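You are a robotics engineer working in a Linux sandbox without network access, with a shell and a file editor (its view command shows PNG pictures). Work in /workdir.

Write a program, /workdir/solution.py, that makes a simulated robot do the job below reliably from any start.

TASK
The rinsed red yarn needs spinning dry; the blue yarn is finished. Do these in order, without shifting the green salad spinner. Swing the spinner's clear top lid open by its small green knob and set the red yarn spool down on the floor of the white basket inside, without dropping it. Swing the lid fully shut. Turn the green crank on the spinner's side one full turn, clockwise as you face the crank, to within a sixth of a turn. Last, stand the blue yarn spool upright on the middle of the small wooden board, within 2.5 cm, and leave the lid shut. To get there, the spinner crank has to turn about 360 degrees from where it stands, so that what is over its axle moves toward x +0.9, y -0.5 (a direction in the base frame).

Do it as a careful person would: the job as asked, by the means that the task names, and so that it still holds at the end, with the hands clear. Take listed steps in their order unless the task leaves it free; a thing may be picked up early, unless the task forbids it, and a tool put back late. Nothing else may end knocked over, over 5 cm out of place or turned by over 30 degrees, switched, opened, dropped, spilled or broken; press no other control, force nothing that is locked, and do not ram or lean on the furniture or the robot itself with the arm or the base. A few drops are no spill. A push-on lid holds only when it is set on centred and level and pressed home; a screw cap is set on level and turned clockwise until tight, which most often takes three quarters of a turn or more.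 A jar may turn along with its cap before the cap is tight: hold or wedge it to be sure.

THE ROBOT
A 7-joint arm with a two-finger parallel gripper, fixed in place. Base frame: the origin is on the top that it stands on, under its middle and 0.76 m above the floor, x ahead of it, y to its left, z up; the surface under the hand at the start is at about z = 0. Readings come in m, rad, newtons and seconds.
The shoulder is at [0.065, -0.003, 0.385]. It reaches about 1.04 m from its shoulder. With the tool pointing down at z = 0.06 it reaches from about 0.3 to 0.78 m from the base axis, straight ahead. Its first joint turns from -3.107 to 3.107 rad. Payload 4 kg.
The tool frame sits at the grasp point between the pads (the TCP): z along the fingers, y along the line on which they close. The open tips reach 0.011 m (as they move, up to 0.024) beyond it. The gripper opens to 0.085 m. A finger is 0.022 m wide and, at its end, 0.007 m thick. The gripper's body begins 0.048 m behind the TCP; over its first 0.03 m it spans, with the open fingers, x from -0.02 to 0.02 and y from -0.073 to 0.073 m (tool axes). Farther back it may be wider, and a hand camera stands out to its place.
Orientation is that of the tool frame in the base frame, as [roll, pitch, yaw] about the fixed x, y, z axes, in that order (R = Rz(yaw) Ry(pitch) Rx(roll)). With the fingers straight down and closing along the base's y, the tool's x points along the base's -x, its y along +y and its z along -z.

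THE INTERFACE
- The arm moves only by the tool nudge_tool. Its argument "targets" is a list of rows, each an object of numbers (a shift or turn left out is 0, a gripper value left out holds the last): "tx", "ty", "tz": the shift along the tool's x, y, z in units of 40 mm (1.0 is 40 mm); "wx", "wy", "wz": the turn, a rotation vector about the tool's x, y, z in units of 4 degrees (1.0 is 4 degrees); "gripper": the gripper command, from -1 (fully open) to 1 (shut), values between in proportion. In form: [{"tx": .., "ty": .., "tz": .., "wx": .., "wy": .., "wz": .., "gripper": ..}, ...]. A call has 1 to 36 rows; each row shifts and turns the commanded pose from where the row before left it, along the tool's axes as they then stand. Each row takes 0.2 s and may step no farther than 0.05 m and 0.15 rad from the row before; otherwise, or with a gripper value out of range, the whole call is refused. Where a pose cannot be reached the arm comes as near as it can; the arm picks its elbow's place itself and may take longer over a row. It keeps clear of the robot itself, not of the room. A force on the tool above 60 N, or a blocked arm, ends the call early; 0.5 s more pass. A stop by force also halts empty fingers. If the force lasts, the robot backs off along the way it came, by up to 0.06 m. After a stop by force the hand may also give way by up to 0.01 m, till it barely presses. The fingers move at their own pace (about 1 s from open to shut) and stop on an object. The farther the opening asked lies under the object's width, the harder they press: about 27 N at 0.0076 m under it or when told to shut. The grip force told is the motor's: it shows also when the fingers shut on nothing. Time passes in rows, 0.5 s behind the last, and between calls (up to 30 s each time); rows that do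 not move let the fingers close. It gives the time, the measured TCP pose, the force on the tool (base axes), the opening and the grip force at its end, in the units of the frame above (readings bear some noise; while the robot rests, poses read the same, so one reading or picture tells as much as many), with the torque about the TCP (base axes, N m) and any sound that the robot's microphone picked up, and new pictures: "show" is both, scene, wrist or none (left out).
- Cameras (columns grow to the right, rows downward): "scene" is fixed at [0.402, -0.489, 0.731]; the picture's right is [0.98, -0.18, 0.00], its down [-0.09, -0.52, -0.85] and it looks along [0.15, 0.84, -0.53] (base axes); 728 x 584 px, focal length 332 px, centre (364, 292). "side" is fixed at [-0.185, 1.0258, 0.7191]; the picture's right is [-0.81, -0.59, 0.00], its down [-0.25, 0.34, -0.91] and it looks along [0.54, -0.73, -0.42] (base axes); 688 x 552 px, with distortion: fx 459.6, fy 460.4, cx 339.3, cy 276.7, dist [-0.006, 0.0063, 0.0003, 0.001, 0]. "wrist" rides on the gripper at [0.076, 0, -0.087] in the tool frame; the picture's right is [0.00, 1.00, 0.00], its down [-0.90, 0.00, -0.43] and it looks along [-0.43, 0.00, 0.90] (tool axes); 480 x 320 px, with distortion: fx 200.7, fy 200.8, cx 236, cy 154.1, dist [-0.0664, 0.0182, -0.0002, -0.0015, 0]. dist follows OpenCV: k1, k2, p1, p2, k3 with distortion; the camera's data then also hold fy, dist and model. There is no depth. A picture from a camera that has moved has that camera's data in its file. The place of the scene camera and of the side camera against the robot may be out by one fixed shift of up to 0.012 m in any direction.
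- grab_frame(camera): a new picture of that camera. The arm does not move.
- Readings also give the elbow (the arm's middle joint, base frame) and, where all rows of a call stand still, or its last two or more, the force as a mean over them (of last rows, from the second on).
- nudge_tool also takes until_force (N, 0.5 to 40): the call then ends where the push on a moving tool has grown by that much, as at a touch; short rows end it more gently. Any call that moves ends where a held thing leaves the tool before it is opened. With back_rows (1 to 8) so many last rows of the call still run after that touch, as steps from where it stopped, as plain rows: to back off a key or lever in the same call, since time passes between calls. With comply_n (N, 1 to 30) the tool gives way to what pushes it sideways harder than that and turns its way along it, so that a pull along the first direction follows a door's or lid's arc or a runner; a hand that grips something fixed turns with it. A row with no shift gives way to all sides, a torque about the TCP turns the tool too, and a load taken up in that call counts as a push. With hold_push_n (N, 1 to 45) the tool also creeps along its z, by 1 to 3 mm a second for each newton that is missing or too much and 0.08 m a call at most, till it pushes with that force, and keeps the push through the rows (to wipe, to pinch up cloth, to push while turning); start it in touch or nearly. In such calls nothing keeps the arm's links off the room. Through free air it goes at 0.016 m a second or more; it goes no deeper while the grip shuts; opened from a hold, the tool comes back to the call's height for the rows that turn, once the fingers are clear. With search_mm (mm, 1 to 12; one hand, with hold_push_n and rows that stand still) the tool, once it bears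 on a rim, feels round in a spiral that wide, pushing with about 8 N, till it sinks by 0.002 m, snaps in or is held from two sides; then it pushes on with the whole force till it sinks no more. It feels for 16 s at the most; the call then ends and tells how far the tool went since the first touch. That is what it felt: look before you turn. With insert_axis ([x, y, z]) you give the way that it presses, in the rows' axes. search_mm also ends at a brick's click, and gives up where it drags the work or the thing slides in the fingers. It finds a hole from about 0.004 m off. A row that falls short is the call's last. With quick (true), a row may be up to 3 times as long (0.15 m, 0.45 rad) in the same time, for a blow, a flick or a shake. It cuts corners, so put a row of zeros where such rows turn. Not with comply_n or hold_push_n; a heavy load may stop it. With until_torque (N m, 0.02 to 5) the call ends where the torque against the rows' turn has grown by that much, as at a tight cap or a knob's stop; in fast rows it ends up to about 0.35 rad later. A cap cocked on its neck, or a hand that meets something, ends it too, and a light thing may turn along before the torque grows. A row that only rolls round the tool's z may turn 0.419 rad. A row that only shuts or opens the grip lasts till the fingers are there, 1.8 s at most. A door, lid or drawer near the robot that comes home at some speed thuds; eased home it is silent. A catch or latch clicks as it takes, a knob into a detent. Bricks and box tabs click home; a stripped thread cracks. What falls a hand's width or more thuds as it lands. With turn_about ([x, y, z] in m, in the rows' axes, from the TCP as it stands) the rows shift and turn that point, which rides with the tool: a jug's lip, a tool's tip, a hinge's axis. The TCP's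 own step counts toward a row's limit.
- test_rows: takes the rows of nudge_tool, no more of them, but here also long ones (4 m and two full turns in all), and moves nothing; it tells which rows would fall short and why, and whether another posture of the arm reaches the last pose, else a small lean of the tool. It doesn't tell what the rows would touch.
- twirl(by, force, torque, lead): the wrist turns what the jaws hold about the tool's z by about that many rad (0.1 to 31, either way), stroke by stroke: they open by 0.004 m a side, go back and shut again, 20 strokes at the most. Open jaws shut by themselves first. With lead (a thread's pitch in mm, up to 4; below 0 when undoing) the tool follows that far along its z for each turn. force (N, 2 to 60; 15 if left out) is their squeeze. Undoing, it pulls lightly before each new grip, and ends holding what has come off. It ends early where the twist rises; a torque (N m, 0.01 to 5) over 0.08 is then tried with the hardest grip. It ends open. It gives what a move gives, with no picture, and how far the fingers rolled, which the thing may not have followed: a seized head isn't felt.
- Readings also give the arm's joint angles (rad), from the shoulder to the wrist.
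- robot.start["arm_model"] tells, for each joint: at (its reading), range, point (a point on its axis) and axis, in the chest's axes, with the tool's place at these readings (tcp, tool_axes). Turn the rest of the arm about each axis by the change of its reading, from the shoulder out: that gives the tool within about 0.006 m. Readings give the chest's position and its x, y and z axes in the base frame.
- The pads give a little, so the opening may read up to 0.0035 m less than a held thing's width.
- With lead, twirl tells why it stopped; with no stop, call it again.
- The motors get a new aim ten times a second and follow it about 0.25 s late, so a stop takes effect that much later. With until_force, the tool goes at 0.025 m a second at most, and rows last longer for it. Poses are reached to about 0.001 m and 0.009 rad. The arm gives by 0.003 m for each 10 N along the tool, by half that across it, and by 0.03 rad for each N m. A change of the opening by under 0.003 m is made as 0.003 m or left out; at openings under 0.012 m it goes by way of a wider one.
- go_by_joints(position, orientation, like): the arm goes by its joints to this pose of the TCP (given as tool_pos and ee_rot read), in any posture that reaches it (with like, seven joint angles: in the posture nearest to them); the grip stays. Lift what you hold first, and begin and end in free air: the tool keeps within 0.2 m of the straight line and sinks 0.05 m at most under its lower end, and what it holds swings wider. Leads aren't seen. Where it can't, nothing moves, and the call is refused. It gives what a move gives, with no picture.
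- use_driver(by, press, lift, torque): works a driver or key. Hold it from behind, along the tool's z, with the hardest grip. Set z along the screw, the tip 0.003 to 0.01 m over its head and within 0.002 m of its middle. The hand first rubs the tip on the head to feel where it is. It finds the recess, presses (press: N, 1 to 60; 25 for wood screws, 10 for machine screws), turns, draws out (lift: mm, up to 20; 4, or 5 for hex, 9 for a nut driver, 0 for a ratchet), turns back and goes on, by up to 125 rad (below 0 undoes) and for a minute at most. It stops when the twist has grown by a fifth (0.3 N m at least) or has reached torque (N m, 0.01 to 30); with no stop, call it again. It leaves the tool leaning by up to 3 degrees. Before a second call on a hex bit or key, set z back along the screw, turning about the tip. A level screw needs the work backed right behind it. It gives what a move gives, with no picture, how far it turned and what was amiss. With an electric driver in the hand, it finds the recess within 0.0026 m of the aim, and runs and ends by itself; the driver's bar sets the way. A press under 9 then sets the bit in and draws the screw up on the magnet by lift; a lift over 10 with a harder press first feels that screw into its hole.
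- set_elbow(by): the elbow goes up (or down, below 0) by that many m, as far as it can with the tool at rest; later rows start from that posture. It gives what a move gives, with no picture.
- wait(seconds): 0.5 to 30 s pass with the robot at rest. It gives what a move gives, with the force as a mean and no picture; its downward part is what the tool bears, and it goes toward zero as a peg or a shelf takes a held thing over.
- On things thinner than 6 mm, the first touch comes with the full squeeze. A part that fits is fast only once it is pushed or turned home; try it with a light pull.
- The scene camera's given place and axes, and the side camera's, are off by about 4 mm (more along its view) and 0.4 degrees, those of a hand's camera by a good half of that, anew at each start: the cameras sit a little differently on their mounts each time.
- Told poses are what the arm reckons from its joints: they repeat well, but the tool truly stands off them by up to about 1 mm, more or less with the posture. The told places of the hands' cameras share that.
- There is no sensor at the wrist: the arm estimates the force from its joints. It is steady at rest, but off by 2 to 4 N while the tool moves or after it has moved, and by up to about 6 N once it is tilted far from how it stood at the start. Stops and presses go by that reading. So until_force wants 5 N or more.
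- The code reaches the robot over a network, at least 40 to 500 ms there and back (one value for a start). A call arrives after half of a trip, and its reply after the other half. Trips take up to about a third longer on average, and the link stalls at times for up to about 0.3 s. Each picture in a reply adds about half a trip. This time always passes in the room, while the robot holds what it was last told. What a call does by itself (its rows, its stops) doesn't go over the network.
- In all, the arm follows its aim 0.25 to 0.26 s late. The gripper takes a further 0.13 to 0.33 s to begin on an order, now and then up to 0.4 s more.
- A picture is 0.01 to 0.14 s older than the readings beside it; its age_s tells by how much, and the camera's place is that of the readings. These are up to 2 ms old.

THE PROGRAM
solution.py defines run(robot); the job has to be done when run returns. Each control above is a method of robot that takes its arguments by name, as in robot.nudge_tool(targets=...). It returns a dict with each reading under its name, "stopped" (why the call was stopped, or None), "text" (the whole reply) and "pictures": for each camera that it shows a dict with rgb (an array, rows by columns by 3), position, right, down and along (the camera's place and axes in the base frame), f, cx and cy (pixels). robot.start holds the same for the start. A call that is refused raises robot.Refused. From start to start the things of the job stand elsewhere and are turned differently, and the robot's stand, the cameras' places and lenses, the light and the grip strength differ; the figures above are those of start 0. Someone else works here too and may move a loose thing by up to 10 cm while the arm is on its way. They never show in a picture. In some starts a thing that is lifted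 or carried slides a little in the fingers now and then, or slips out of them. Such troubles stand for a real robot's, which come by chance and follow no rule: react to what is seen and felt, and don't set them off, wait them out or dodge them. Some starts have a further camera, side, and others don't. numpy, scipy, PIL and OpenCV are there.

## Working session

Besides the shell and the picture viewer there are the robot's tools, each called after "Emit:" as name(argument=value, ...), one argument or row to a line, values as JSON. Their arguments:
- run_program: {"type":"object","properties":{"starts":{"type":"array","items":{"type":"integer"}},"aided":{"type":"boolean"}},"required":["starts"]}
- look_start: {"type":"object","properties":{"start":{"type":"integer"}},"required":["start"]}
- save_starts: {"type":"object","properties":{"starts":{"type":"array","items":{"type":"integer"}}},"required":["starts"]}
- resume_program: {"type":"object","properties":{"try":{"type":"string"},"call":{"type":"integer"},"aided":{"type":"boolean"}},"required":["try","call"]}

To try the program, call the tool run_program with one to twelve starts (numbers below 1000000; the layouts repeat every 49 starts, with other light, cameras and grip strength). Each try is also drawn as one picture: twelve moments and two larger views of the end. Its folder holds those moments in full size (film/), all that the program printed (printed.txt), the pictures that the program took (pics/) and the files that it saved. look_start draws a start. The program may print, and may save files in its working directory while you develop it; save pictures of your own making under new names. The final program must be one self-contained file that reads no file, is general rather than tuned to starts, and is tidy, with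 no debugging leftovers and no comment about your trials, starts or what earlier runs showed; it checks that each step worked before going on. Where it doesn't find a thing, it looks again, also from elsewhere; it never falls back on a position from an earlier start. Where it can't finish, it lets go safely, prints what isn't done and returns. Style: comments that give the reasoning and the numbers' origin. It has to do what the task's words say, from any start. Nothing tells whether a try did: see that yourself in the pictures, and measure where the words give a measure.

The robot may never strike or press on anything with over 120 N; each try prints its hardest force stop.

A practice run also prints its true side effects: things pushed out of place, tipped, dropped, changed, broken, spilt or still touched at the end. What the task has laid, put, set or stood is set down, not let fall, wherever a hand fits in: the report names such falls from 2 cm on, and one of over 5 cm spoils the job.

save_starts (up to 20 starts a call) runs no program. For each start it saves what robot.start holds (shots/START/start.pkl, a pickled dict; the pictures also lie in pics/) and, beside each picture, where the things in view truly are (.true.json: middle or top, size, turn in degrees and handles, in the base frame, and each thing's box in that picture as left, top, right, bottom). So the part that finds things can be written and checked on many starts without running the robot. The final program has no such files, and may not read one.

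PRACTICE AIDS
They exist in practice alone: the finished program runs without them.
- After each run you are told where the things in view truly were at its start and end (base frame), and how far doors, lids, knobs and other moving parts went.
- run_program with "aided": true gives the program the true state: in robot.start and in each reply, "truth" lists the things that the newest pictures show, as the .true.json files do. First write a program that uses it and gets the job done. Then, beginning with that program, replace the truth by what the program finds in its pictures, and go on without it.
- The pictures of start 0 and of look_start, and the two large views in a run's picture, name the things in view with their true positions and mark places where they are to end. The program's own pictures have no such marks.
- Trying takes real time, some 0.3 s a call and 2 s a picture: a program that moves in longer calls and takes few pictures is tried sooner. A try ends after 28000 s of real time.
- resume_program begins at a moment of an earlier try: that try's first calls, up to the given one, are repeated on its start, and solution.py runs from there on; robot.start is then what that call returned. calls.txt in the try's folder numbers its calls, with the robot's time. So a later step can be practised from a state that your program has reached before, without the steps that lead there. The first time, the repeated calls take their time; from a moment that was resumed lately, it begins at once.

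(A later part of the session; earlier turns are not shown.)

```bash
cd /workdir && ls -la . dev src runs && cat src/p1_head.py && cat src/p2_plan.py
```

```text
.:
total 52
drwxr-xr-x  8 agent agent 4096 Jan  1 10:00 .
drwxr-xr-x 22 root  root  4096 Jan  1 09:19 ..
-rw-r--r--  1 agent agent  990 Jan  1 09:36 common.py
drwxr-xr-x  2 agent agent 4096 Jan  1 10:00 dev
-rw-r--r--  1 agent agent  499 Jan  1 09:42 mont.py
drwxr-xr-x  2 agent agent 4096 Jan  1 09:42 pics
drwxr-xr-x  6 agent agent 4096 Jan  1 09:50 runs
drwxr-xr-x 38 agent agent 4096 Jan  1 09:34 shots
-rw-r--r--  1 agent agent 4253 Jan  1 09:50 solution.py
drwxr-xr-x  2 agent agent 4096 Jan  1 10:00 src
drwxr-xr-x  3 agent agent 4096 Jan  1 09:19 start0
-rw-r--r--  1 agent agent  841 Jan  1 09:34 tab.py

dev:
total 44
drwxr-xr-x 2 agent agent 4096 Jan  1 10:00 .
drwxr-xr-x 8 agent agent 4096 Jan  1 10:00 ..
-rw-r--r-- 1 agent agent 2740 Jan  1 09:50 base0.py
-rw-r--r-- 1 agent agent  280 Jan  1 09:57 dims.npy
-rw-r--r-- 1 agent agent  961 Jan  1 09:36 e1.py
-rw-r--r-- 1 agent agent  804 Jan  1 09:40 e2.py
-rw-r--r-- 1 agent agent 1602 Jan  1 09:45 e3.py
-rw-r--r-- 1 agent agent 1513 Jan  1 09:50 e4.py
-rw-r--r-- 1 agent agent 2925 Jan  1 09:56 fit0.py
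-rw-r--r-- 1 agent agent 3640 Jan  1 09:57 fit1.py
-rw-r--r-- 1 agent agent 2499 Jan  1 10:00 t_plan0.py

runs:
total 24
drwxr-xr-x 6 agent agent 4096 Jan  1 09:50 .
drwxr-xr-x 8 agent agent 4096 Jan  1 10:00 ..
drwxr-xr-x 4 agent agent 4096 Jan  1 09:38 003_start7
drwxr-xr-x 4 agent agent 4096 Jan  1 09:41 004_start2
drwxr-xr-x 4 agent agent 4096 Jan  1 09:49 005_start2
drwxr-xr-x 4 agent agent 4096 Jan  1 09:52 006_start2

src:
total 24
drwxr-xr-x 2 agent agent 4096 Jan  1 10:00 .
drwxr-xr-x 8 agent agent 4096 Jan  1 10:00 ..
-rw-r--r-- 1 agent agent 3707 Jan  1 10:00 p1_head.py
-rw-r--r-- 1 agent agent 9950 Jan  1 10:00 p2_plan.py
"""Salad spinner job: open the lid, load the red spool, shut, crank once, shelve the blue spool.

The things are found by fitting their known shapes to outlines in the pictures.  The spinner
slides under a push of 2 to 4 N, which is less than the arm can feel, so every motion is planned
against a model of the arm and of the table, and each step is checked before the next begins.
Lengths are in m and angles in rad.
"""
import itertools

import cv2
import numpy as np
from scipy.ndimage import map_coordinates
from scipy.optimize import least_squares
from scipy.sparse import coo_matrix
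from scipy.sparse.csgraph import dijkstra
from scipy.spatial.transform import Rotation

X, Y, Z = np.eye(3)
DEG = np.pi / 180

# The spinner in its own frame: origin on the table under its axis, x towards the crank, y towards
# the hinge.  Sizes are those of its outlines in the pictures.
WALL_RADIUS, RIM_HEIGHT, LID_TOP = 0.128, 0.243, 0.250
BASKET_RADIUS, BASKET_FLOOR = 0.098, 0.119
HINGE = np.array([0.0, 0.1355, 0.244])
KNOB_Y, KNOB_RADIUS, KNOB_TOP = -0.0895, 0.013, 0.274
AXLE = np.array([0.0, 0.0, 0.094])
CRANK_ARM, HANDLE_RADIUS, HANDLE_X = 0.065, 0.011, (0.155, 0.217)
# Lid and crank both turn about the spinner's -x: the lid opens, the crank goes clockwise.
TURN_AXIS = -X
SPOOL_RADIUS, SPOOL_HEIGHT, YARN_RADIUS, FLANGE = 0.030, 0.090, 0.027, 0.006
BOARD_HALF, BOARD_TOP = (0.090, 0.055), 0.012
FULL_OPENING = 0.085


class Unfinished(Exception):
    """A step cannot be done; the message says why."""


# ----------------------------------------------------------------------------------- geometry

def norm(v):
    return np.sqrt(np.einsum("...i,...i", v, v))


def wrap(angle):
    return (angle + np.pi) % (2 * np.pi) - np.pi


def turn(axis, angle):
    """Rotation matrices about a unit axis, for one angle or an array of them."""
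    cross = np.cross(np.eye(3), axis)
    angle = np.asarray(angle, float)[..., None, None]
    return np.eye(3) + np.sin(angle) * cross + (1 - np.cos(angle)) * (cross @ cross)


def apply(rotation, vector):
    return (rotation @ np.asarray(vector, float)[..., None])[..., 0]


def place(pose, points):
    """Points of a thing that stands at pose = (x, y, z, yaw), in the base frame."""
    return points @ turn(Z, pose[3]).T + pose[:3]


def on_lid(points, angle):
    return HINGE + apply(turn(TURN_AXIS, angle), points - HINGE)


def on_crank(x, angle):
    """The point of the handle's axis at x, with the crank turned from hanging down."""
    return AXLE + x * X + apply(turn(TURN_AXIS, angle), -CRANK_ARM * Z)


def grid(*axes):
    return [a.ravel() for a in np.meshgrid(*axes, indexing="ij")]


def ring(radius, z, count=24):
    angle = np.linspace(0, 2 * np.pi, count, endpoint=False)
    return np.stack([radius * np.cos(angle), radius * np.sin(angle), np.full(count, z)], 1)


def cylinder(radius, bottom, top):
    return np.vstack([ring(radius, bottom), ring(radius, top)])


def box(xs, ys, zs):
    return np.array(list(itertools.product(xs, ys, zs)), float)


def outside(*excess):
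    """Signed distance from a box or cylinder, given how far a point exceeds each of its bounds."""
    deepest = np.maximum.reduce(excess)
    return np.where(deepest < 0, deepest, np.sqrt(sum(np.maximum(e, 0) ** 2 for e in excess)))


def past(value, low, high):
    return np.maximum(low - value, value - high)


def from_box(p, *spans):
    return outside(*(past(p[..., i], *span) for i, span in enumerate(spans)))


def from_upright(p, x, y, radius, bottom, top):
    return outside(np.hypot(p[..., 0] - x, p[..., 1] - y) - radius, past(p[..., 2], bottom, top))


# Fingers straight down, closing along y, camera towards -x.
DOWN = np.diag([-1.0, 1.0, -1.0])


# ------------------------------------------------------------------- model of the arm and table

def finger_tip(opening):
    """How far the tips reach past the TCP: they swing on links 0.0575 long as they close."""
    return 0.011 + np.sqrt(0.0575 ** 2 - (0.037 - (FULL_OPENING - opening) / 2) ** 2) - 0.044


def finger_spheres(opening, side):
    """Spheres (x, y, z, radius) in the tool frame that cover one finger; the pad's come first."""
    face, tip = opening / 2, finger_tip(opening)
    inner, outer = np.array([face + 0.007, tip - 0.044]), np.array([face + 0.026, tip - 0.051])
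    root, knuckle = np.array([0.013, -0.078]), np.array([0.060, -0.080])
    pad = [(x, face + 0.0065, tip - back, 0.0065) for back in (0.006, 0.018, 0.031)
           for x in (-0.005, 0.005)]
    links = [(x, y, z, 0.009) for y, z in (inner, outer, (inner + root) / 2, (outer + knuckle) / 2,
                                           knuckle) for x in (-0.011, 0.011)]
    return np.array(pad + links) * [1, side, 1, 1]


PALM = np.array([(0, y, -0.068, 0.020) for y in (-0.01, 0.01)]
                + [(0, y, -0.090, 0.021) for y in (-0.025, 0.025)]
                + [(x, 0, -0.115, 0.015) for x in (-0.025, 0.025)])
WRIST = np.array([(0, 0, z, 0.043) for z in (-0.14, -0.175, -0.21, -0.25)]
                 + [(0, 0, -0.31, 0.058)]
                 + [(-0.046, 0, z, 0.019) for z in (-0.096, -0.118)]             # box on the back
                 + [(0.085, 0, -0.104, 0.025), (0.052, 0, -0.122, 0.012)]        # camera, stalk
                 + [(0.070, y, -0.163, 0.023) for y in (-0.028, 0, 0.028)])      # sensor housing
PAD_SPHERES = 12
CAMERA = np.array([0.076, 0.0, -0.087])


def hand_spheres(opening):
    left, right = finger_spheres(opening, 1), finger_spheres(opening, -1)
    return np.vstack([left[:6], right[:6], left[6:], right[6:], PALM, WRIST])


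class Spool:
    """A spool by its middle and its axis, in the base frame or, while held, in the tool frame."""

    def __init__(self, middle, axis=Z):
        self.middle, self.axis = np.asarray(middle, float), np.asarray(axis, float)

    def moved(self, position, rotation):
        return Spool(position + rotation @ self.middle, rotation @ self.axis)

    def points(self, local):
        across = np.cross(self.axis, X if abs(self.axis[0]) < 0.7 else Y)
        across /= norm(across)
        return self.middle + local @ np.array([across, np.cross(self.axis, across), self.axis])

    def spheres(self):
        rims = [ring(SPOOL_RADIUS - 0.006, z, 8) for z in (-0.039, 0.0, 0.039)]
        return np.column_stack([self.points(np.vstack(rims)), np.full(24, 0.007)])

    def distance(self, p):
        along = (p - self.middle) @ self.axis
        radial = norm(p - self.middle - along[..., None] * self.axis)
        return outside(radial - SPOOL_RADIUS, abs(along) - SPOOL_HEIGHT / 2)

    @property
    def upright(self):
        return abs(self.axis[2]) > np.cos(20 * DEG)


class Arm:
    """The arm with its elbow on top (joint 3 at zero), which is where its controller keeps it."""

    # Joints 1, 2, 4, 5, 6, 7.  The limits lie inside the real ones, to allow for the elbow's
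    # sway and to keep off the stretched elbow and the straight wrist, where joints race.
    LOW = np.array([-2.6, -1.0, 0.22, -2.8, 0.15, -2.92])
    HIGH = np.array([2.6, 2.1, 2.50, 2.8, 2.01, 2.92])

    def __init__(self, start):
        model = start["arm_model"]
        point = np.array(model["point"])
        self.shoulder = np.array([*point[0, :2], point[1, 2]]) + start["chest position"]
        self.upper, self.fore = norm(point[3] - point[1]), norm(point[5] - point[3])
        self.hand = norm(model["tcp"] - point[5])

    def joints(self, position, rotation):
        """Joint angles for tool poses; out of reach gives a stretched elbow, past its limit."""
        wrist = position - self.hand * rotation[..., 2] - self.shoulder
        q1 = np.arctan2(wrist[..., 1], wrist[..., 0])
        bend = (norm(wrist) ** 2 - self.upper ** 2 - self.fore ** 2) / (2 * self.upper * self.fore)
        q4 = np.arccos(np.clip(bend, -1, 1))
        q2 = (np.arctan2(norm(wrist[..., :2]), wrist[..., 2])
              - np.arctan2(self.fore * np.sin(q4), self.upper + self.fore * np.cos(q4)))
        rest = turn(Y, -q2 - q4) @ turn(Z, -q1) @ rotation
        q5 = -np.arctan2(rest[..., 1, 2], rest[..., 0, 2])
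        q6 = np.arccos(np.clip(rest[..., 2, 2], -1, 1))
        q7 = np.arctan2(rest[..., 2, 1], rest[..., 2, 0])
        return np.stack([q1, q2, q4, q5, q6, q7], -1)

    def links(self, q):
        """Elbow, wrist, TCP and tool axes for joint angles."""
        q1, q2, q4, q5, q6, q7 = np.moveaxis(q, -1, 0)
        upper = turn(Z, q1) @ turn(Y, q2)
        fore = upper @ turn(Y, q4)
        rotation = fore @ turn(Z, -q5) @ turn(Y, q6) @ turn(Z, np.pi - q7)
        elbow = self.shoulder + self.upper * upper[..., 2]
        wrist = elbow + self.fore * fore[..., 2]
        return elbow, wrist, wrist + self.hand * rotation[..., 2], rotation


class World:
    """What is known to stand on the table, and what it costs the arm to come near it."""

    def __init__(self, arm):
        self.arm = arm
        self.spinner = None         # x, y, table height, yaw
        self.lid = self.crank = 0.0
        self.spools = {}
        self.board = None           # x, y, table height, yaw

    @property
    def table(self):
        return self.spinner[2]

    def spinner_distances(self, points, lid, crank):
        p = (points - self.spinner[:3]) @ turn(Z, self.spinner[3])
        lid_p = (p - HINGE) @ turn(TURN_AXIS, lid) + HINGE
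        crank_p = (p - AXLE) @ turn(TURN_AXIS, crank)
        hollow = from_upright(p, 0, 0, BASKET_RADIUS, BASKET_FLOOR, 1.0)
        handle_axis = np.hypot(crank_p[..., 1], crank_p[..., 2] + CRANK_ARM)
        return {
            "bowl": np.maximum(from_upright(p, 0, 0, WALL_RADIUS, 0, RIM_HEIGHT), -hollow),
            "mat": from_box(p, (-0.135, 0.135), (-0.135, 0.135), (0, 0.012)),
            "hinge": from_box(p, (-0.03, 0.03), (0.12, 0.141), (0.2, LID_TOP)),
            "gear": from_box(p, (0.11, 0.141), (-0.025, 0.025), (0.072, 0.114)),
            "crank": from_box(crank_p, (0.14, 0.154), (-0.012, 0.012), (-0.075, 0.012)),
            "handle": outside(handle_axis - HANDLE_RADIUS, past(p[..., 0], *HANDLE_X)),
            "lid": from_upright(lid_p, 0, 0, WALL_RADIUS, RIM_HEIGHT, LID_TOP),
            "knob": from_upright(lid_p, 0, KNOB_Y, KNOB_RADIUS, LID_TOP, KNOB_TOP)}

    def distances(self, points, lid=None, crank=None):
        found = self.spinner_distances(points, self.lid if lid is None else lid,
                                       self.crank if crank is None else crank)
        found["table"] = points[..., 2] - self.table
        found.update({name: spool.distance(points) for name, spool in self.spools.items()})
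        if self.board is not None:
            p = (points - self.board[:3]) @ turn(Z, self.board[3])
            found["board"] = from_box(p, *((-h, h) for h in BOARD_HALF), (0, BOARD_TOP))
        return found

    def cost(self, q, opening=FULL_OPENING, held=None, touch=(), skip=(), lid=None, crank=None,
             berth=0.007):
        """Cost of postures q (N x 6): it grows near things and joint limits, and is inf past them.

        The pads and a held spool may reach the things named in touch; those in skip are left out.
        """
        elbow, wrist, position, rotation = self.arm.links(q)
        hand = hand_spheres(opening)
        if held is not None:
            hand = np.vstack([held.spheres(), hand])
        may_touch = PAD_SPHERES + (0 if held is None else 24)
        shoulder = self.arm.shoulder
        links = [elbow + s * (wrist - elbow) for s in (0.8, 0.6, 0.4, 0.2, 0.0)]
        links += [elbow + s * (shoulder - elbow) for s in (0.2, 0.4, 0.6)]
        points = np.concatenate([position[:, None] + hand[:, :3] @ rotation.transpose(0, 2, 1),
                                 np.stack(links, 1)], 1)
        # The links are 0.045 in radius; the rest is for the sway of the elbow.
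        radii = np.r_[hand[:, 3], [0.055, 0.06, 0.065, 0.07, 0.075, 0.07, 0.06, 0.055]]
        found = self.distances(points, lid, crank)
        # The robot's own plate, mast and column, placed from the shoulder as the pictures show.
        p = points - shoulder
        found["plate"] = from_box(p, (-0.15, 0.062), (-0.14, 0.22), (-0.32, -0.283))
        found["mast"] = from_upright(p[:, :-3], -0.11, 0.165, 0.04, -0.3, 0.8)
        found["column"] = from_upright(p[:, :len(hand)], 0, 0, 0.07, -0.4, 0.07)
        gaps = []
        for name, distance in found.items():
            if name not in skip:
                gap = distance - radii[:distance.shape[1]]
                gaps.append(gap[:, may_touch if name in touch else 0:].min(1))
        gaps = np.array(gaps).T
        slack = np.minimum(q - self.arm.LOW, self.arm.HIGH - q)
        # A wrist near the first joint's axis would whirl the whole arm round.
        slack = np.column_stack([slack, 5 * (norm(wrist[:, :2] - shoulder[:2]) - 0.09)])
        cost = np.exp(-np.maximum(gaps, 0) / berth).sum(1) + np.exp(-np.abs(slack) / 0.1).sum(1)
        return np.where((gaps.min(1) > 0) & (slack.min(1) > 0), cost, np.inf)

    def way_costs(self, position, rotation, **options):
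        """Cost of each pose along ways (ways x steps); a way that needs a joint jump costs inf."""
        q = self.arm.joints(position, rotation)
        cost = np.full(q.shape[:2], np.inf)
        good = ((q > self.arm.LOW) & (q < self.arm.HIGH)).all((1, 2))
        good &= (abs(np.diff(q, axis=1)) < 1.0).all((1, 2))
        for step in range(q.shape[1]):
            if good.any():
                now = {k: v[step] if isinstance(v, np.ndarray) else v for k, v in options.items()}
                cost[good, step] = self.cost(q[good, step], **now)
                good &= np.isfinite(cost[:, step])
        return cost
```

```bash
cd /workdir && cat common.py && cat dev/base0.py && cat dev/t_plan0.py && cat dev/fit0.py && cat dev/fit1.py
```

```text
import pickle,json,numpy as np,glob
def load(s):
    d=pickle.load(open(f'/workdir/shots/{s}/start.pkl','rb'))
    th={}
    for f in glob.glob(f'/workdir/shots/{s}/pics/*.true.json'):
        for t in json.load(open(f))['things']:
            th[(t['name'],tuple(t.get('centre',t.get('top'))))]=t
    return d,list(th.values())
def proj(cam,P):
    P=np.atleast_2d(P)-cam['position']
    z=P@cam['along']; x=P@cam['right']/z; y=P@cam['down']/z
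    if 'dist' in cam:
        k1,k2,p1,p2,k3=cam['dist']; r2=x*x+y*y; k=1+k1*r2+k2*r2**2+k3*r2**3
        x,y=x*k+2*p1*x*y+p2*(r2+2*x*x),y*k+p1*(r2+2*y*y)+2*p2*x*y
    return np.stack([cam['cx']+cam['f']*x,cam['cy']+cam.get('fy',cam['f'])*y],1)
def ortho(cam,z,x0,x1,y0,y1,res):
    import cv2
    X,Y=np.meshgrid(np.arange(x0,x1,res),np.arange(y1,y0,-res))
    uv=proj(cam,np.stack([X.ravel(),Y.ravel(),np.full(X.size,z)],1)).astype(np.float32)
    return cv2.remap(cam['rgb'],uv[:,0].reshape(X.shape),uv[:,1].reshape(X.shape),cv2.INTER_CUBIC)
import numpy as np, pickle
from scipy.spatial.transform import Rotation as Rot
np.set_printoptions(precision=4,suppress=True,linewidth=200)
UP=np.array([0,0,1.])
def unit(v): v=np.asarray(v,float); return v/np.linalg.norm(v)
def rot(axis,a): return Rot.from_rotvec(unit(axis)*a).as_matrix()
def frame(z,y):
    z=unit(z); y=unit(y-z*(z@y)); return np.stack([np.cross(y,z),y,z],1)
class H:
    def __init__(s,robot):
        s.r=robot; s.take(robot.start); s.cp,s.cR=s.p,s.R; s.truth=robot.start.get('truth')
    def take(s,d):
        s.d=d; s.p=np.array(d['tool_pos']); s.R=Rot.from_euler('xyz',d['ee_rot']).as_matrix(); s.q=np.array(d['joint angles'])
        return d
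    def log(s,tag,goal=None):
        d=s.d
        e=''
        goal=(s.cp,s.cR); e='err %s rot %s'%(np.round((s.p-goal[0])*1000,1),np.round(1000*Rot.from_matrix(s.R@goal[1].T).as_rotvec()))
        print(tag,'t',d['t'],'p',s.p,e,'F',d['ft_force'],'T',d['wrist_torque'],'op',d['opening'],d['finger_force'],'q',s.q,'stop',d['stopped'])
        extra=[l for l in d['text'].split('\n') if l.split(':')[0] not in ('t','tool_pos','ee_rot','ft_force','wrist_torque','opening','finger_force','joint angles','elbow','chest position','chest axes') and not l.startswith('joints allow')]
        if extra: print('   ',extra)
    def rows(s,way,step=.03,turn=.1):
        p,R=s.cp,s.cR; rows=[]
        for p1,R1 in way:
            w=Rot.from_matrix(R.T@R1).as_rotvec()
            n=max(1,int(np.ceil(max(np.linalg.norm(p1-p)/step,np.linalg.norm(w)/turn))))
            for i in range(n):
                t=R.T@((p1-p)/n) if i==0 else Rc.T@((p1-p)/n)
                Rc=R@Rot.from_rotvec(w*(i+1)/n).as_matrix()
                rows.append(dict(zip(('tx','ty','tz','wx','wy','wz'),map(float,np.r_[t/.04,np.degrees(w/n)/4]))))
            p,R=p1,R1
        return rows
    def go(s,way,tag='go',step=.03,turn=.1,**k):
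        rows=s.rows(way,step,turn)
        for i in range(0,len(rows),36):
            s.take(s.r.nudge_tool(targets=rows[i:i+36],**(k if i+36>=len(rows) else {a:b for a,b in k.items() if a!='show'})))
            if s.d['stopped']: break
        s.cp,s.cR=(s.p,s.R) if s.d['stopped'] else way[-1]
        s.log(tag,way[-1]); return s.d
    def grip(s,w,**k):
        s.take(s.r.nudge_tool(targets=[{'gripper':float(np.clip(1-2*w/.085,-1,1))}],**k)); s.log('grip %.3f'%w); return s.d
    def thing(s,name):
        return [t for t in s.d['truth'] if t['name']==name]
def spinner(th):
    lid=[t for t in th if t['name']=='spinner lid'][0]
    X=-unit(lid['axis']); Y=np.cross(UP,X)
    kn=np.array(lid['handles'][0]); pv=np.array(lid['pivot'])
    if abs(lid['now'])<1:
        Y=unit((pv-kn)*[1,1,0]); X=np.cross(Y,UP)
    c=pv-.1355*Y-.244*UP
    return c,X,Y
import sys,time; sys.path.insert(0,'/workdir'); sys.path.insert(0,'/workdir/dev')
from common import load
from fit0 import pose_truth
exec(open('/workdir/src/p1_head.py').read()+open('/workdir/src/p2_plan.py').read())
np.set_printoptions(precision=3,suppress=True,linewidth=200)
def world_of(s):
    d,th=load(s); w=World(Arm(d)); w.spinner=pose_truth(th)
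    sp=[t for t in th if t['name']=='yarn spool']
    from common import proj
    def redness(t):
        r=0
        for c in d['pictures'].values():
            u=proj(c,t['centre'])[0].astype(int)
            if 0<=u[0]<c['rgb'].shape[1] and 0<=u[1]<c['rgb'].shape[0]: px=c['rgb'][u[1],u[0]].astype(float); r+=px[0]-px[1]
        return r
    sp.sort(key=redness); w.spools={'blue':Spool(sp[0]['centre']),'red':Spool(sp[1]['centre'])}
    b=[t for t in th if t['name']=='breakfast board'][0]; w.board=np.r_[b['centre'][:2],w.table,(b['yaw']+90)*DEG]
    return d,w
if __name__=='__main__':
  for s in range(36):
    d,w=world_of(s); t0=time.time()
    R=Rotation.from_euler('xyz',d['ee_rot']).as_matrix(); q=w.arm.joints(np.array(d['tool_pos']),R)
    assert np.allclose(w.arm.links(q)[2],d['tool_pos'],atol=1e-6) and np.allclose(w.arm.links(q)[3],R,atol=1e-6)
    S=turn(Z,w.spinner[3])
    psi,f0,f1=grid(np.arange(-180,180,15)*DEG,np.arange(-75,76,15)*DEG,np.arange(-90,91,10)*DEG)
    th=np.linspace(0,92,9)*DEG; u=np.linspace(0,1,9)
    phi=f0[:,None]+(f1-f0)[:,None]*u
    Rt=S@turn(TURN_AXIS,th)@turn(Z,psi)[:,None]@DOWN@turn(Y,phi)
    P=place(w.spinner,on_lid(np.array([0,KNOB_Y,.268]),th))-.013*Rt[...,2]
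    c=w.way_costs(P,Rt,opening=.026,touch=('lid',),skip=('knob',),lid=th,crank=0.)
    tot=c.max(1)+.15*abs(f1-f0)+.05*(f0**2+f1**2); k=tot.argmin()
    del w.spools['red']
    t1=time.time()
    res=[]
    for flip in (0,np.pi):
        T,A,B=grid(np.arange(0,361,20)*DEG,np.arange(-40,71,10)*DEG,np.arange(-90,91,10)*DEG)
        Rt=S@turn(TURN_AXIS,B)@turn(Y,A)@turn(Z,np.pi+flip)@DOWN
        P=place(w.spinner,on_crank(.195,T))-.007*Rt[...,2]
        qq=w.arm.joints(P,Rt); cc=w.cost(qq,opening=.036,skip=('handle',),crank=T).reshape(19,12,19)
        pair=np.maximum(cc[:,:,1:],cc[:,:,:-1]).reshape(19,-1)
        res.append((pair.min(1).max(),(pair<1.5).sum(1).min(),pair.min(1).argmax()*20))
    print(s,'lid',np.isfinite(tot).sum(),'%.2f'%c[k].max(),np.round(np.array([psi[k],f0[k],f1[k]])/DEG),'%.1fs'%(t1-t0),'crank',np.array(res).ravel(),'%.1fs'%(time.time()-t1), q-np.delete(d['joint angles'],2) if s<3 else '')
import sys; sys.path.insert(0,'/workdir')
from common import *
import cv2
from scipy.spatial.transform import Rotation as Rot
from scipy.optimize import least_squares
from scipy.ndimage import map_coordinates
from PIL import Image
def loadpic(f):
    j=json.load(open(f.replace('.png','.json')))
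    c={k:(np.array(v) if isinstance(v,list) else v) for k,v in j.items()}
    c['rgb']=np.array(Image.open(f).convert('RGB')); return c
def pose_truth(th):
    lid=[t for t in th if t['name']=='spinner lid'][0]
    kn=np.array(lid['handles'][0]); pv=np.array(lid['pivot'])
    cr=[t for t in th if t['name']=='spinner crank'][0]
    A=np.array([[0,.1355],[0,-.089],[.142,0],[.1875,0],[0,-.003]]);B=np.array([pv[:2],kn[:2],cr['pivot'][:2],cr['handles'][0][:2],lid['centre'][:2]])
    a=(A-A.mean(0))@[1,1j]; b=(B-B.mean(0))@[1,1j]; yaw=np.angle((b*a.conj()).sum())
    c=B.mean(0)@[1,1j]-np.exp(1j*yaw)*(A.mean(0)@[1,1j])
    return np.array([c.real,c.imag,pv[2]-.244,yaw])
def world(pose,P): return P@Rot.from_rotvec([0,0,pose[3]]).as_matrix().T+pose[:3]
def ring(r,z,cx=0,cy=0,n=48):
    a=np.linspace(0,2*np.pi,n,endpoint=False); return np.stack([cx+r*np.cos(a),cy+r*np.sin(a),np.full(n,z)],1)
def box(x0,x1,y0,y1,z0,z1): return np.array([[x,y,z] for x in(x0,x1) for y in(y0,y1) for z in(z0,z1)])
if __name__=='__main__':
    # geometry of the truth itself
    L=[]
    for s in range(36):
        d,th=load(s); p=pose_truth(th); R=Rot.from_rotvec([0,0,p[3]]).as_matrix()
        lid=[t for t in th if t['name']=='spinner lid'][0]; cr=[t for t in th if t['name']=='spinner crank'][0]; b=[t for t in th if t['name']=='spinner basket']
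        if not b: continue
        b=b[0]
        L.append((np.array([lid['pivot'],lid['handles'][0],lid['centre'],cr['pivot'],cr['handles'][0],b.get('top',b.get('pivot'))])-p[:3])@R)
    print(np.round(np.mean(L,0),4),np.round(np.std(L,0),4))
    ims=[]
    for s,c in [(5,'side'),(13,'side'),(2,'side'),(9,'side'),(20,'scene'),(33,'scene')]:
        d,th=load(s); p=pose_truth(th); cam=d['pictures'][c]
        u=proj(cam,p[:3]+[0,0,.13])[0]; h=cam['f']*.21/((p[:3]+[0,0,.13]-cam['position'])@cam['along']); k=300/h
        M=np.array([[k,0,300-k*u[0]],[0,k,300-k*u[1]]]); im=cv2.warpAffine(cam['rgb'],M,(600,600),flags=cv2.INTER_CUBIC)
        def dr(P,col=(255,0,0)):
            for q in proj(cam,world(p,P))@M[:,:2].T+M[:,2]: cv2.circle(im,(int(q[0]),int(q[1])),1,col,-1)
        dr(ring(.125,.25));dr(ring(.125,.1),(255,0,255));dr(ring(.105,.012));dr(ring(.105,.23),(0,0,255));dr(ring(.1,.119),(0,0,255))
        dr(ring(.013,.274,0,-.089,12));dr(ring(.013,.25,0,-.089,12))
        dr(box(-.03,.03,.128,.141,.2,.25));dr(box(.11,.14,-.025,.025,.07,.118));dr(box(-.135,.135,-.135,.135,0,.012),(255,255,0))
        for x in (.158,.217): dr(ring(.011,x,0,.029,12)[:,[2,0,1]])
        ims.append(im)
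    Image.fromarray(np.vstack([np.hstack(ims[:3]),np.hstack(ims[3:])])).save('pics/a.png')
from fit0 import *
def green(c):
    r=c['rgb'].astype(np.float32); return cv2.GaussianBlur(r[...,1]-(r[...,0]+r[...,2])/2,(0,0),.6)
names='kr kz1 hx hy0 hy1 hz0 hz1 gx0 gx1 gy gz0 gz1 cr cx0 cx1 br0 bz0 br1 bz1'.split()
d0=np.array([.013,.274,.03,.128,.141,.205,.25,.115,.14,.025,.07,.118,.011,.158,.218,.105,.012,.125,.105])
def parts(d):
    D=dict(zip(names,d))
    return [np.vstack([ring(D['kr'],.25,0,-.0895,24),ring(D['kr'],D['kz1'],0,-.0895,24)]),
      box(-D['hx'],D['hx'],D['hy0'],D['hy1'],D['hz0'],D['hz1']),
      box(D['gx0'],D['gx1'],-D['gy'],D['gy'],D['gz0'],D['gz1']),
      np.vstack([ring(D['cr'],x,0,.029,24)[:,[2,0,1]] for x in (D['cx0'],D['cx1'])]),
      np.vstack([ring(D['br0'],D['bz0']),ring(D['br1'],D['bz1'])])]
def cproj(cam,P,e):
    c=dict(cam); A=np.array([cam['right'],cam['down'],cam['along']])
    c['position']=cam['position']+e[:3]@A
    A=Rot.from_rotvec(e[3:]).as_matrix().T@A; c['right'],c['down'],c['along']=A
    return proj(c,P)
def edges(cam,V,e,reach):
    uv=cproj(cam,V,e); h=cv2.convexHull(uv.astype(np.float32),returnPoints=False)[:,0]
    i,j=h,np.roll(h,-1); L=np.linalg.norm(uv[j]-uv[i],axis=1); cs=np.r_[0,np.cumsum(L)]
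    s=np.linspace(0,cs[-1],int(np.clip(cs[-1]/3,12,60)),endpoint=False); k=np.searchsorted(cs,s,'right')-1; t=((s-cs[k])/L[k])[:,None]
    i,j=i[k],j[k]; p=uv[i]*(1-t)+uv[j]*t; d=(uv[j]-uv[i])/L[k][:,None]; n=np.stack([d[:,1],-d[:,0]],1)
    o=np.arange(-reach-2,reach+2.01,.5); q=p[:,None]+o[None,:,None]*n[:,None]
    f=map_coordinates(cam['g'],[q[...,1],q[...,0]],order=1,cval=np.nan)
    drop=f[:,2:-6]+f[:,3:-5]-f[:,5:-3]-f[:,6:-2]
    ok=np.isfinite(f).all(1); drop=np.nan_to_num(drop)
    b=drop.argmax(1); ok&=(b>0)&(b<drop.shape[1]-1); b=np.clip(b,1,drop.shape[1]-2); r=np.arange(len(b))
    l,m,rr=drop[r,b-1],drop[r,b],drop[r,b+1]; sub=np.clip(.5*(l-rr)/np.minimum(l-2*m+rr,-1e-6),-1,1)
    ins,out=f[r,b],f[r,b+8]
    ok&=(ins>22)&(out<.45*ins)
    pe=p+n*(o[4]+.5*(b+sub))[:,None]
    return i[ok],j[ok],t[ok],n[ok],pe[ok]
def resid(cam,Vs,e,E):
    out=[]
    for V,(i,j,t,n,pe) in zip(Vs,E):
        if len(i)==0: continue
        uv=cproj(cam,V,e); out.append(((uv[i]*(1-t)+uv[j]*t-pe)*n).sum(1))
    return np.concatenate(out) if out else np.zeros(0)
if __name__=='__main__':
    items=[]
    for s in range(36):
        d,th=load(s); p=pose_truth(th)
        for k,c in d['pictures'].items():
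            if k=='wrist': continue
            c['g']=green(c); items.append([c,p,np.zeros(6),s,k])
    dims=d0.copy(); sg=np.array([.01,.01,.01,.007,.007,.007])
    for it,reach in enumerate([8,5,3,2,2,2]):
        H=np.eye(len(dims))/.01**2; g=(d0-dims)/.01**2; rs=[]
        for I in items:
            c,p,e=I[:3]; Vs=[world(p,v) for v in parts(dims)]
            E=[edges(c,V,e,reach) for V in Vs]
            r=least_squares(lambda e:np.r_[resid(c,Vs,e,E)/.5,e/sg],e,loss='cauchy',x_scale=sg); I[2]=e=r.x
            r0=resid(c,Vs,e,E); rs.append(r0); w=1/(1+(r0/.5)**2)/.25
            Jd=np.stack([(resid(c,[world(p,v) for v in parts(dims+1e-5*np.eye(len(dims))[k])],e,E)-r0)/1e-5 for k in range(len(dims))],1)
            Je=np.stack([(resid(c,Vs,e+1e-5*np.eye(6)[k],E)-r0)/1e-5 for k in range(6)],1)
            Hee=Je.T@(w[:,None]*Je)+np.diag(1/sg**2); Hde=Jd.T@(w[:,None]*Je)
            H+=Jd.T@(w[:,None]*Jd)-Hde@np.linalg.solve(Hee,Hde.T); g-=Jd.T@(w*r0)
        if it>=1: dims=dims+np.linalg.solve(H,g)
        print(np.median(abs(np.concatenate(rs))),dict(zip(names,np.round(dims,4).tolist())))
    print(np.round(np.mean([I[2] for I in items],0),4),np.round(np.std([I[2] for I in items],0),4))
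    np.save('/workdir/dev/dims.npy',dims)
```

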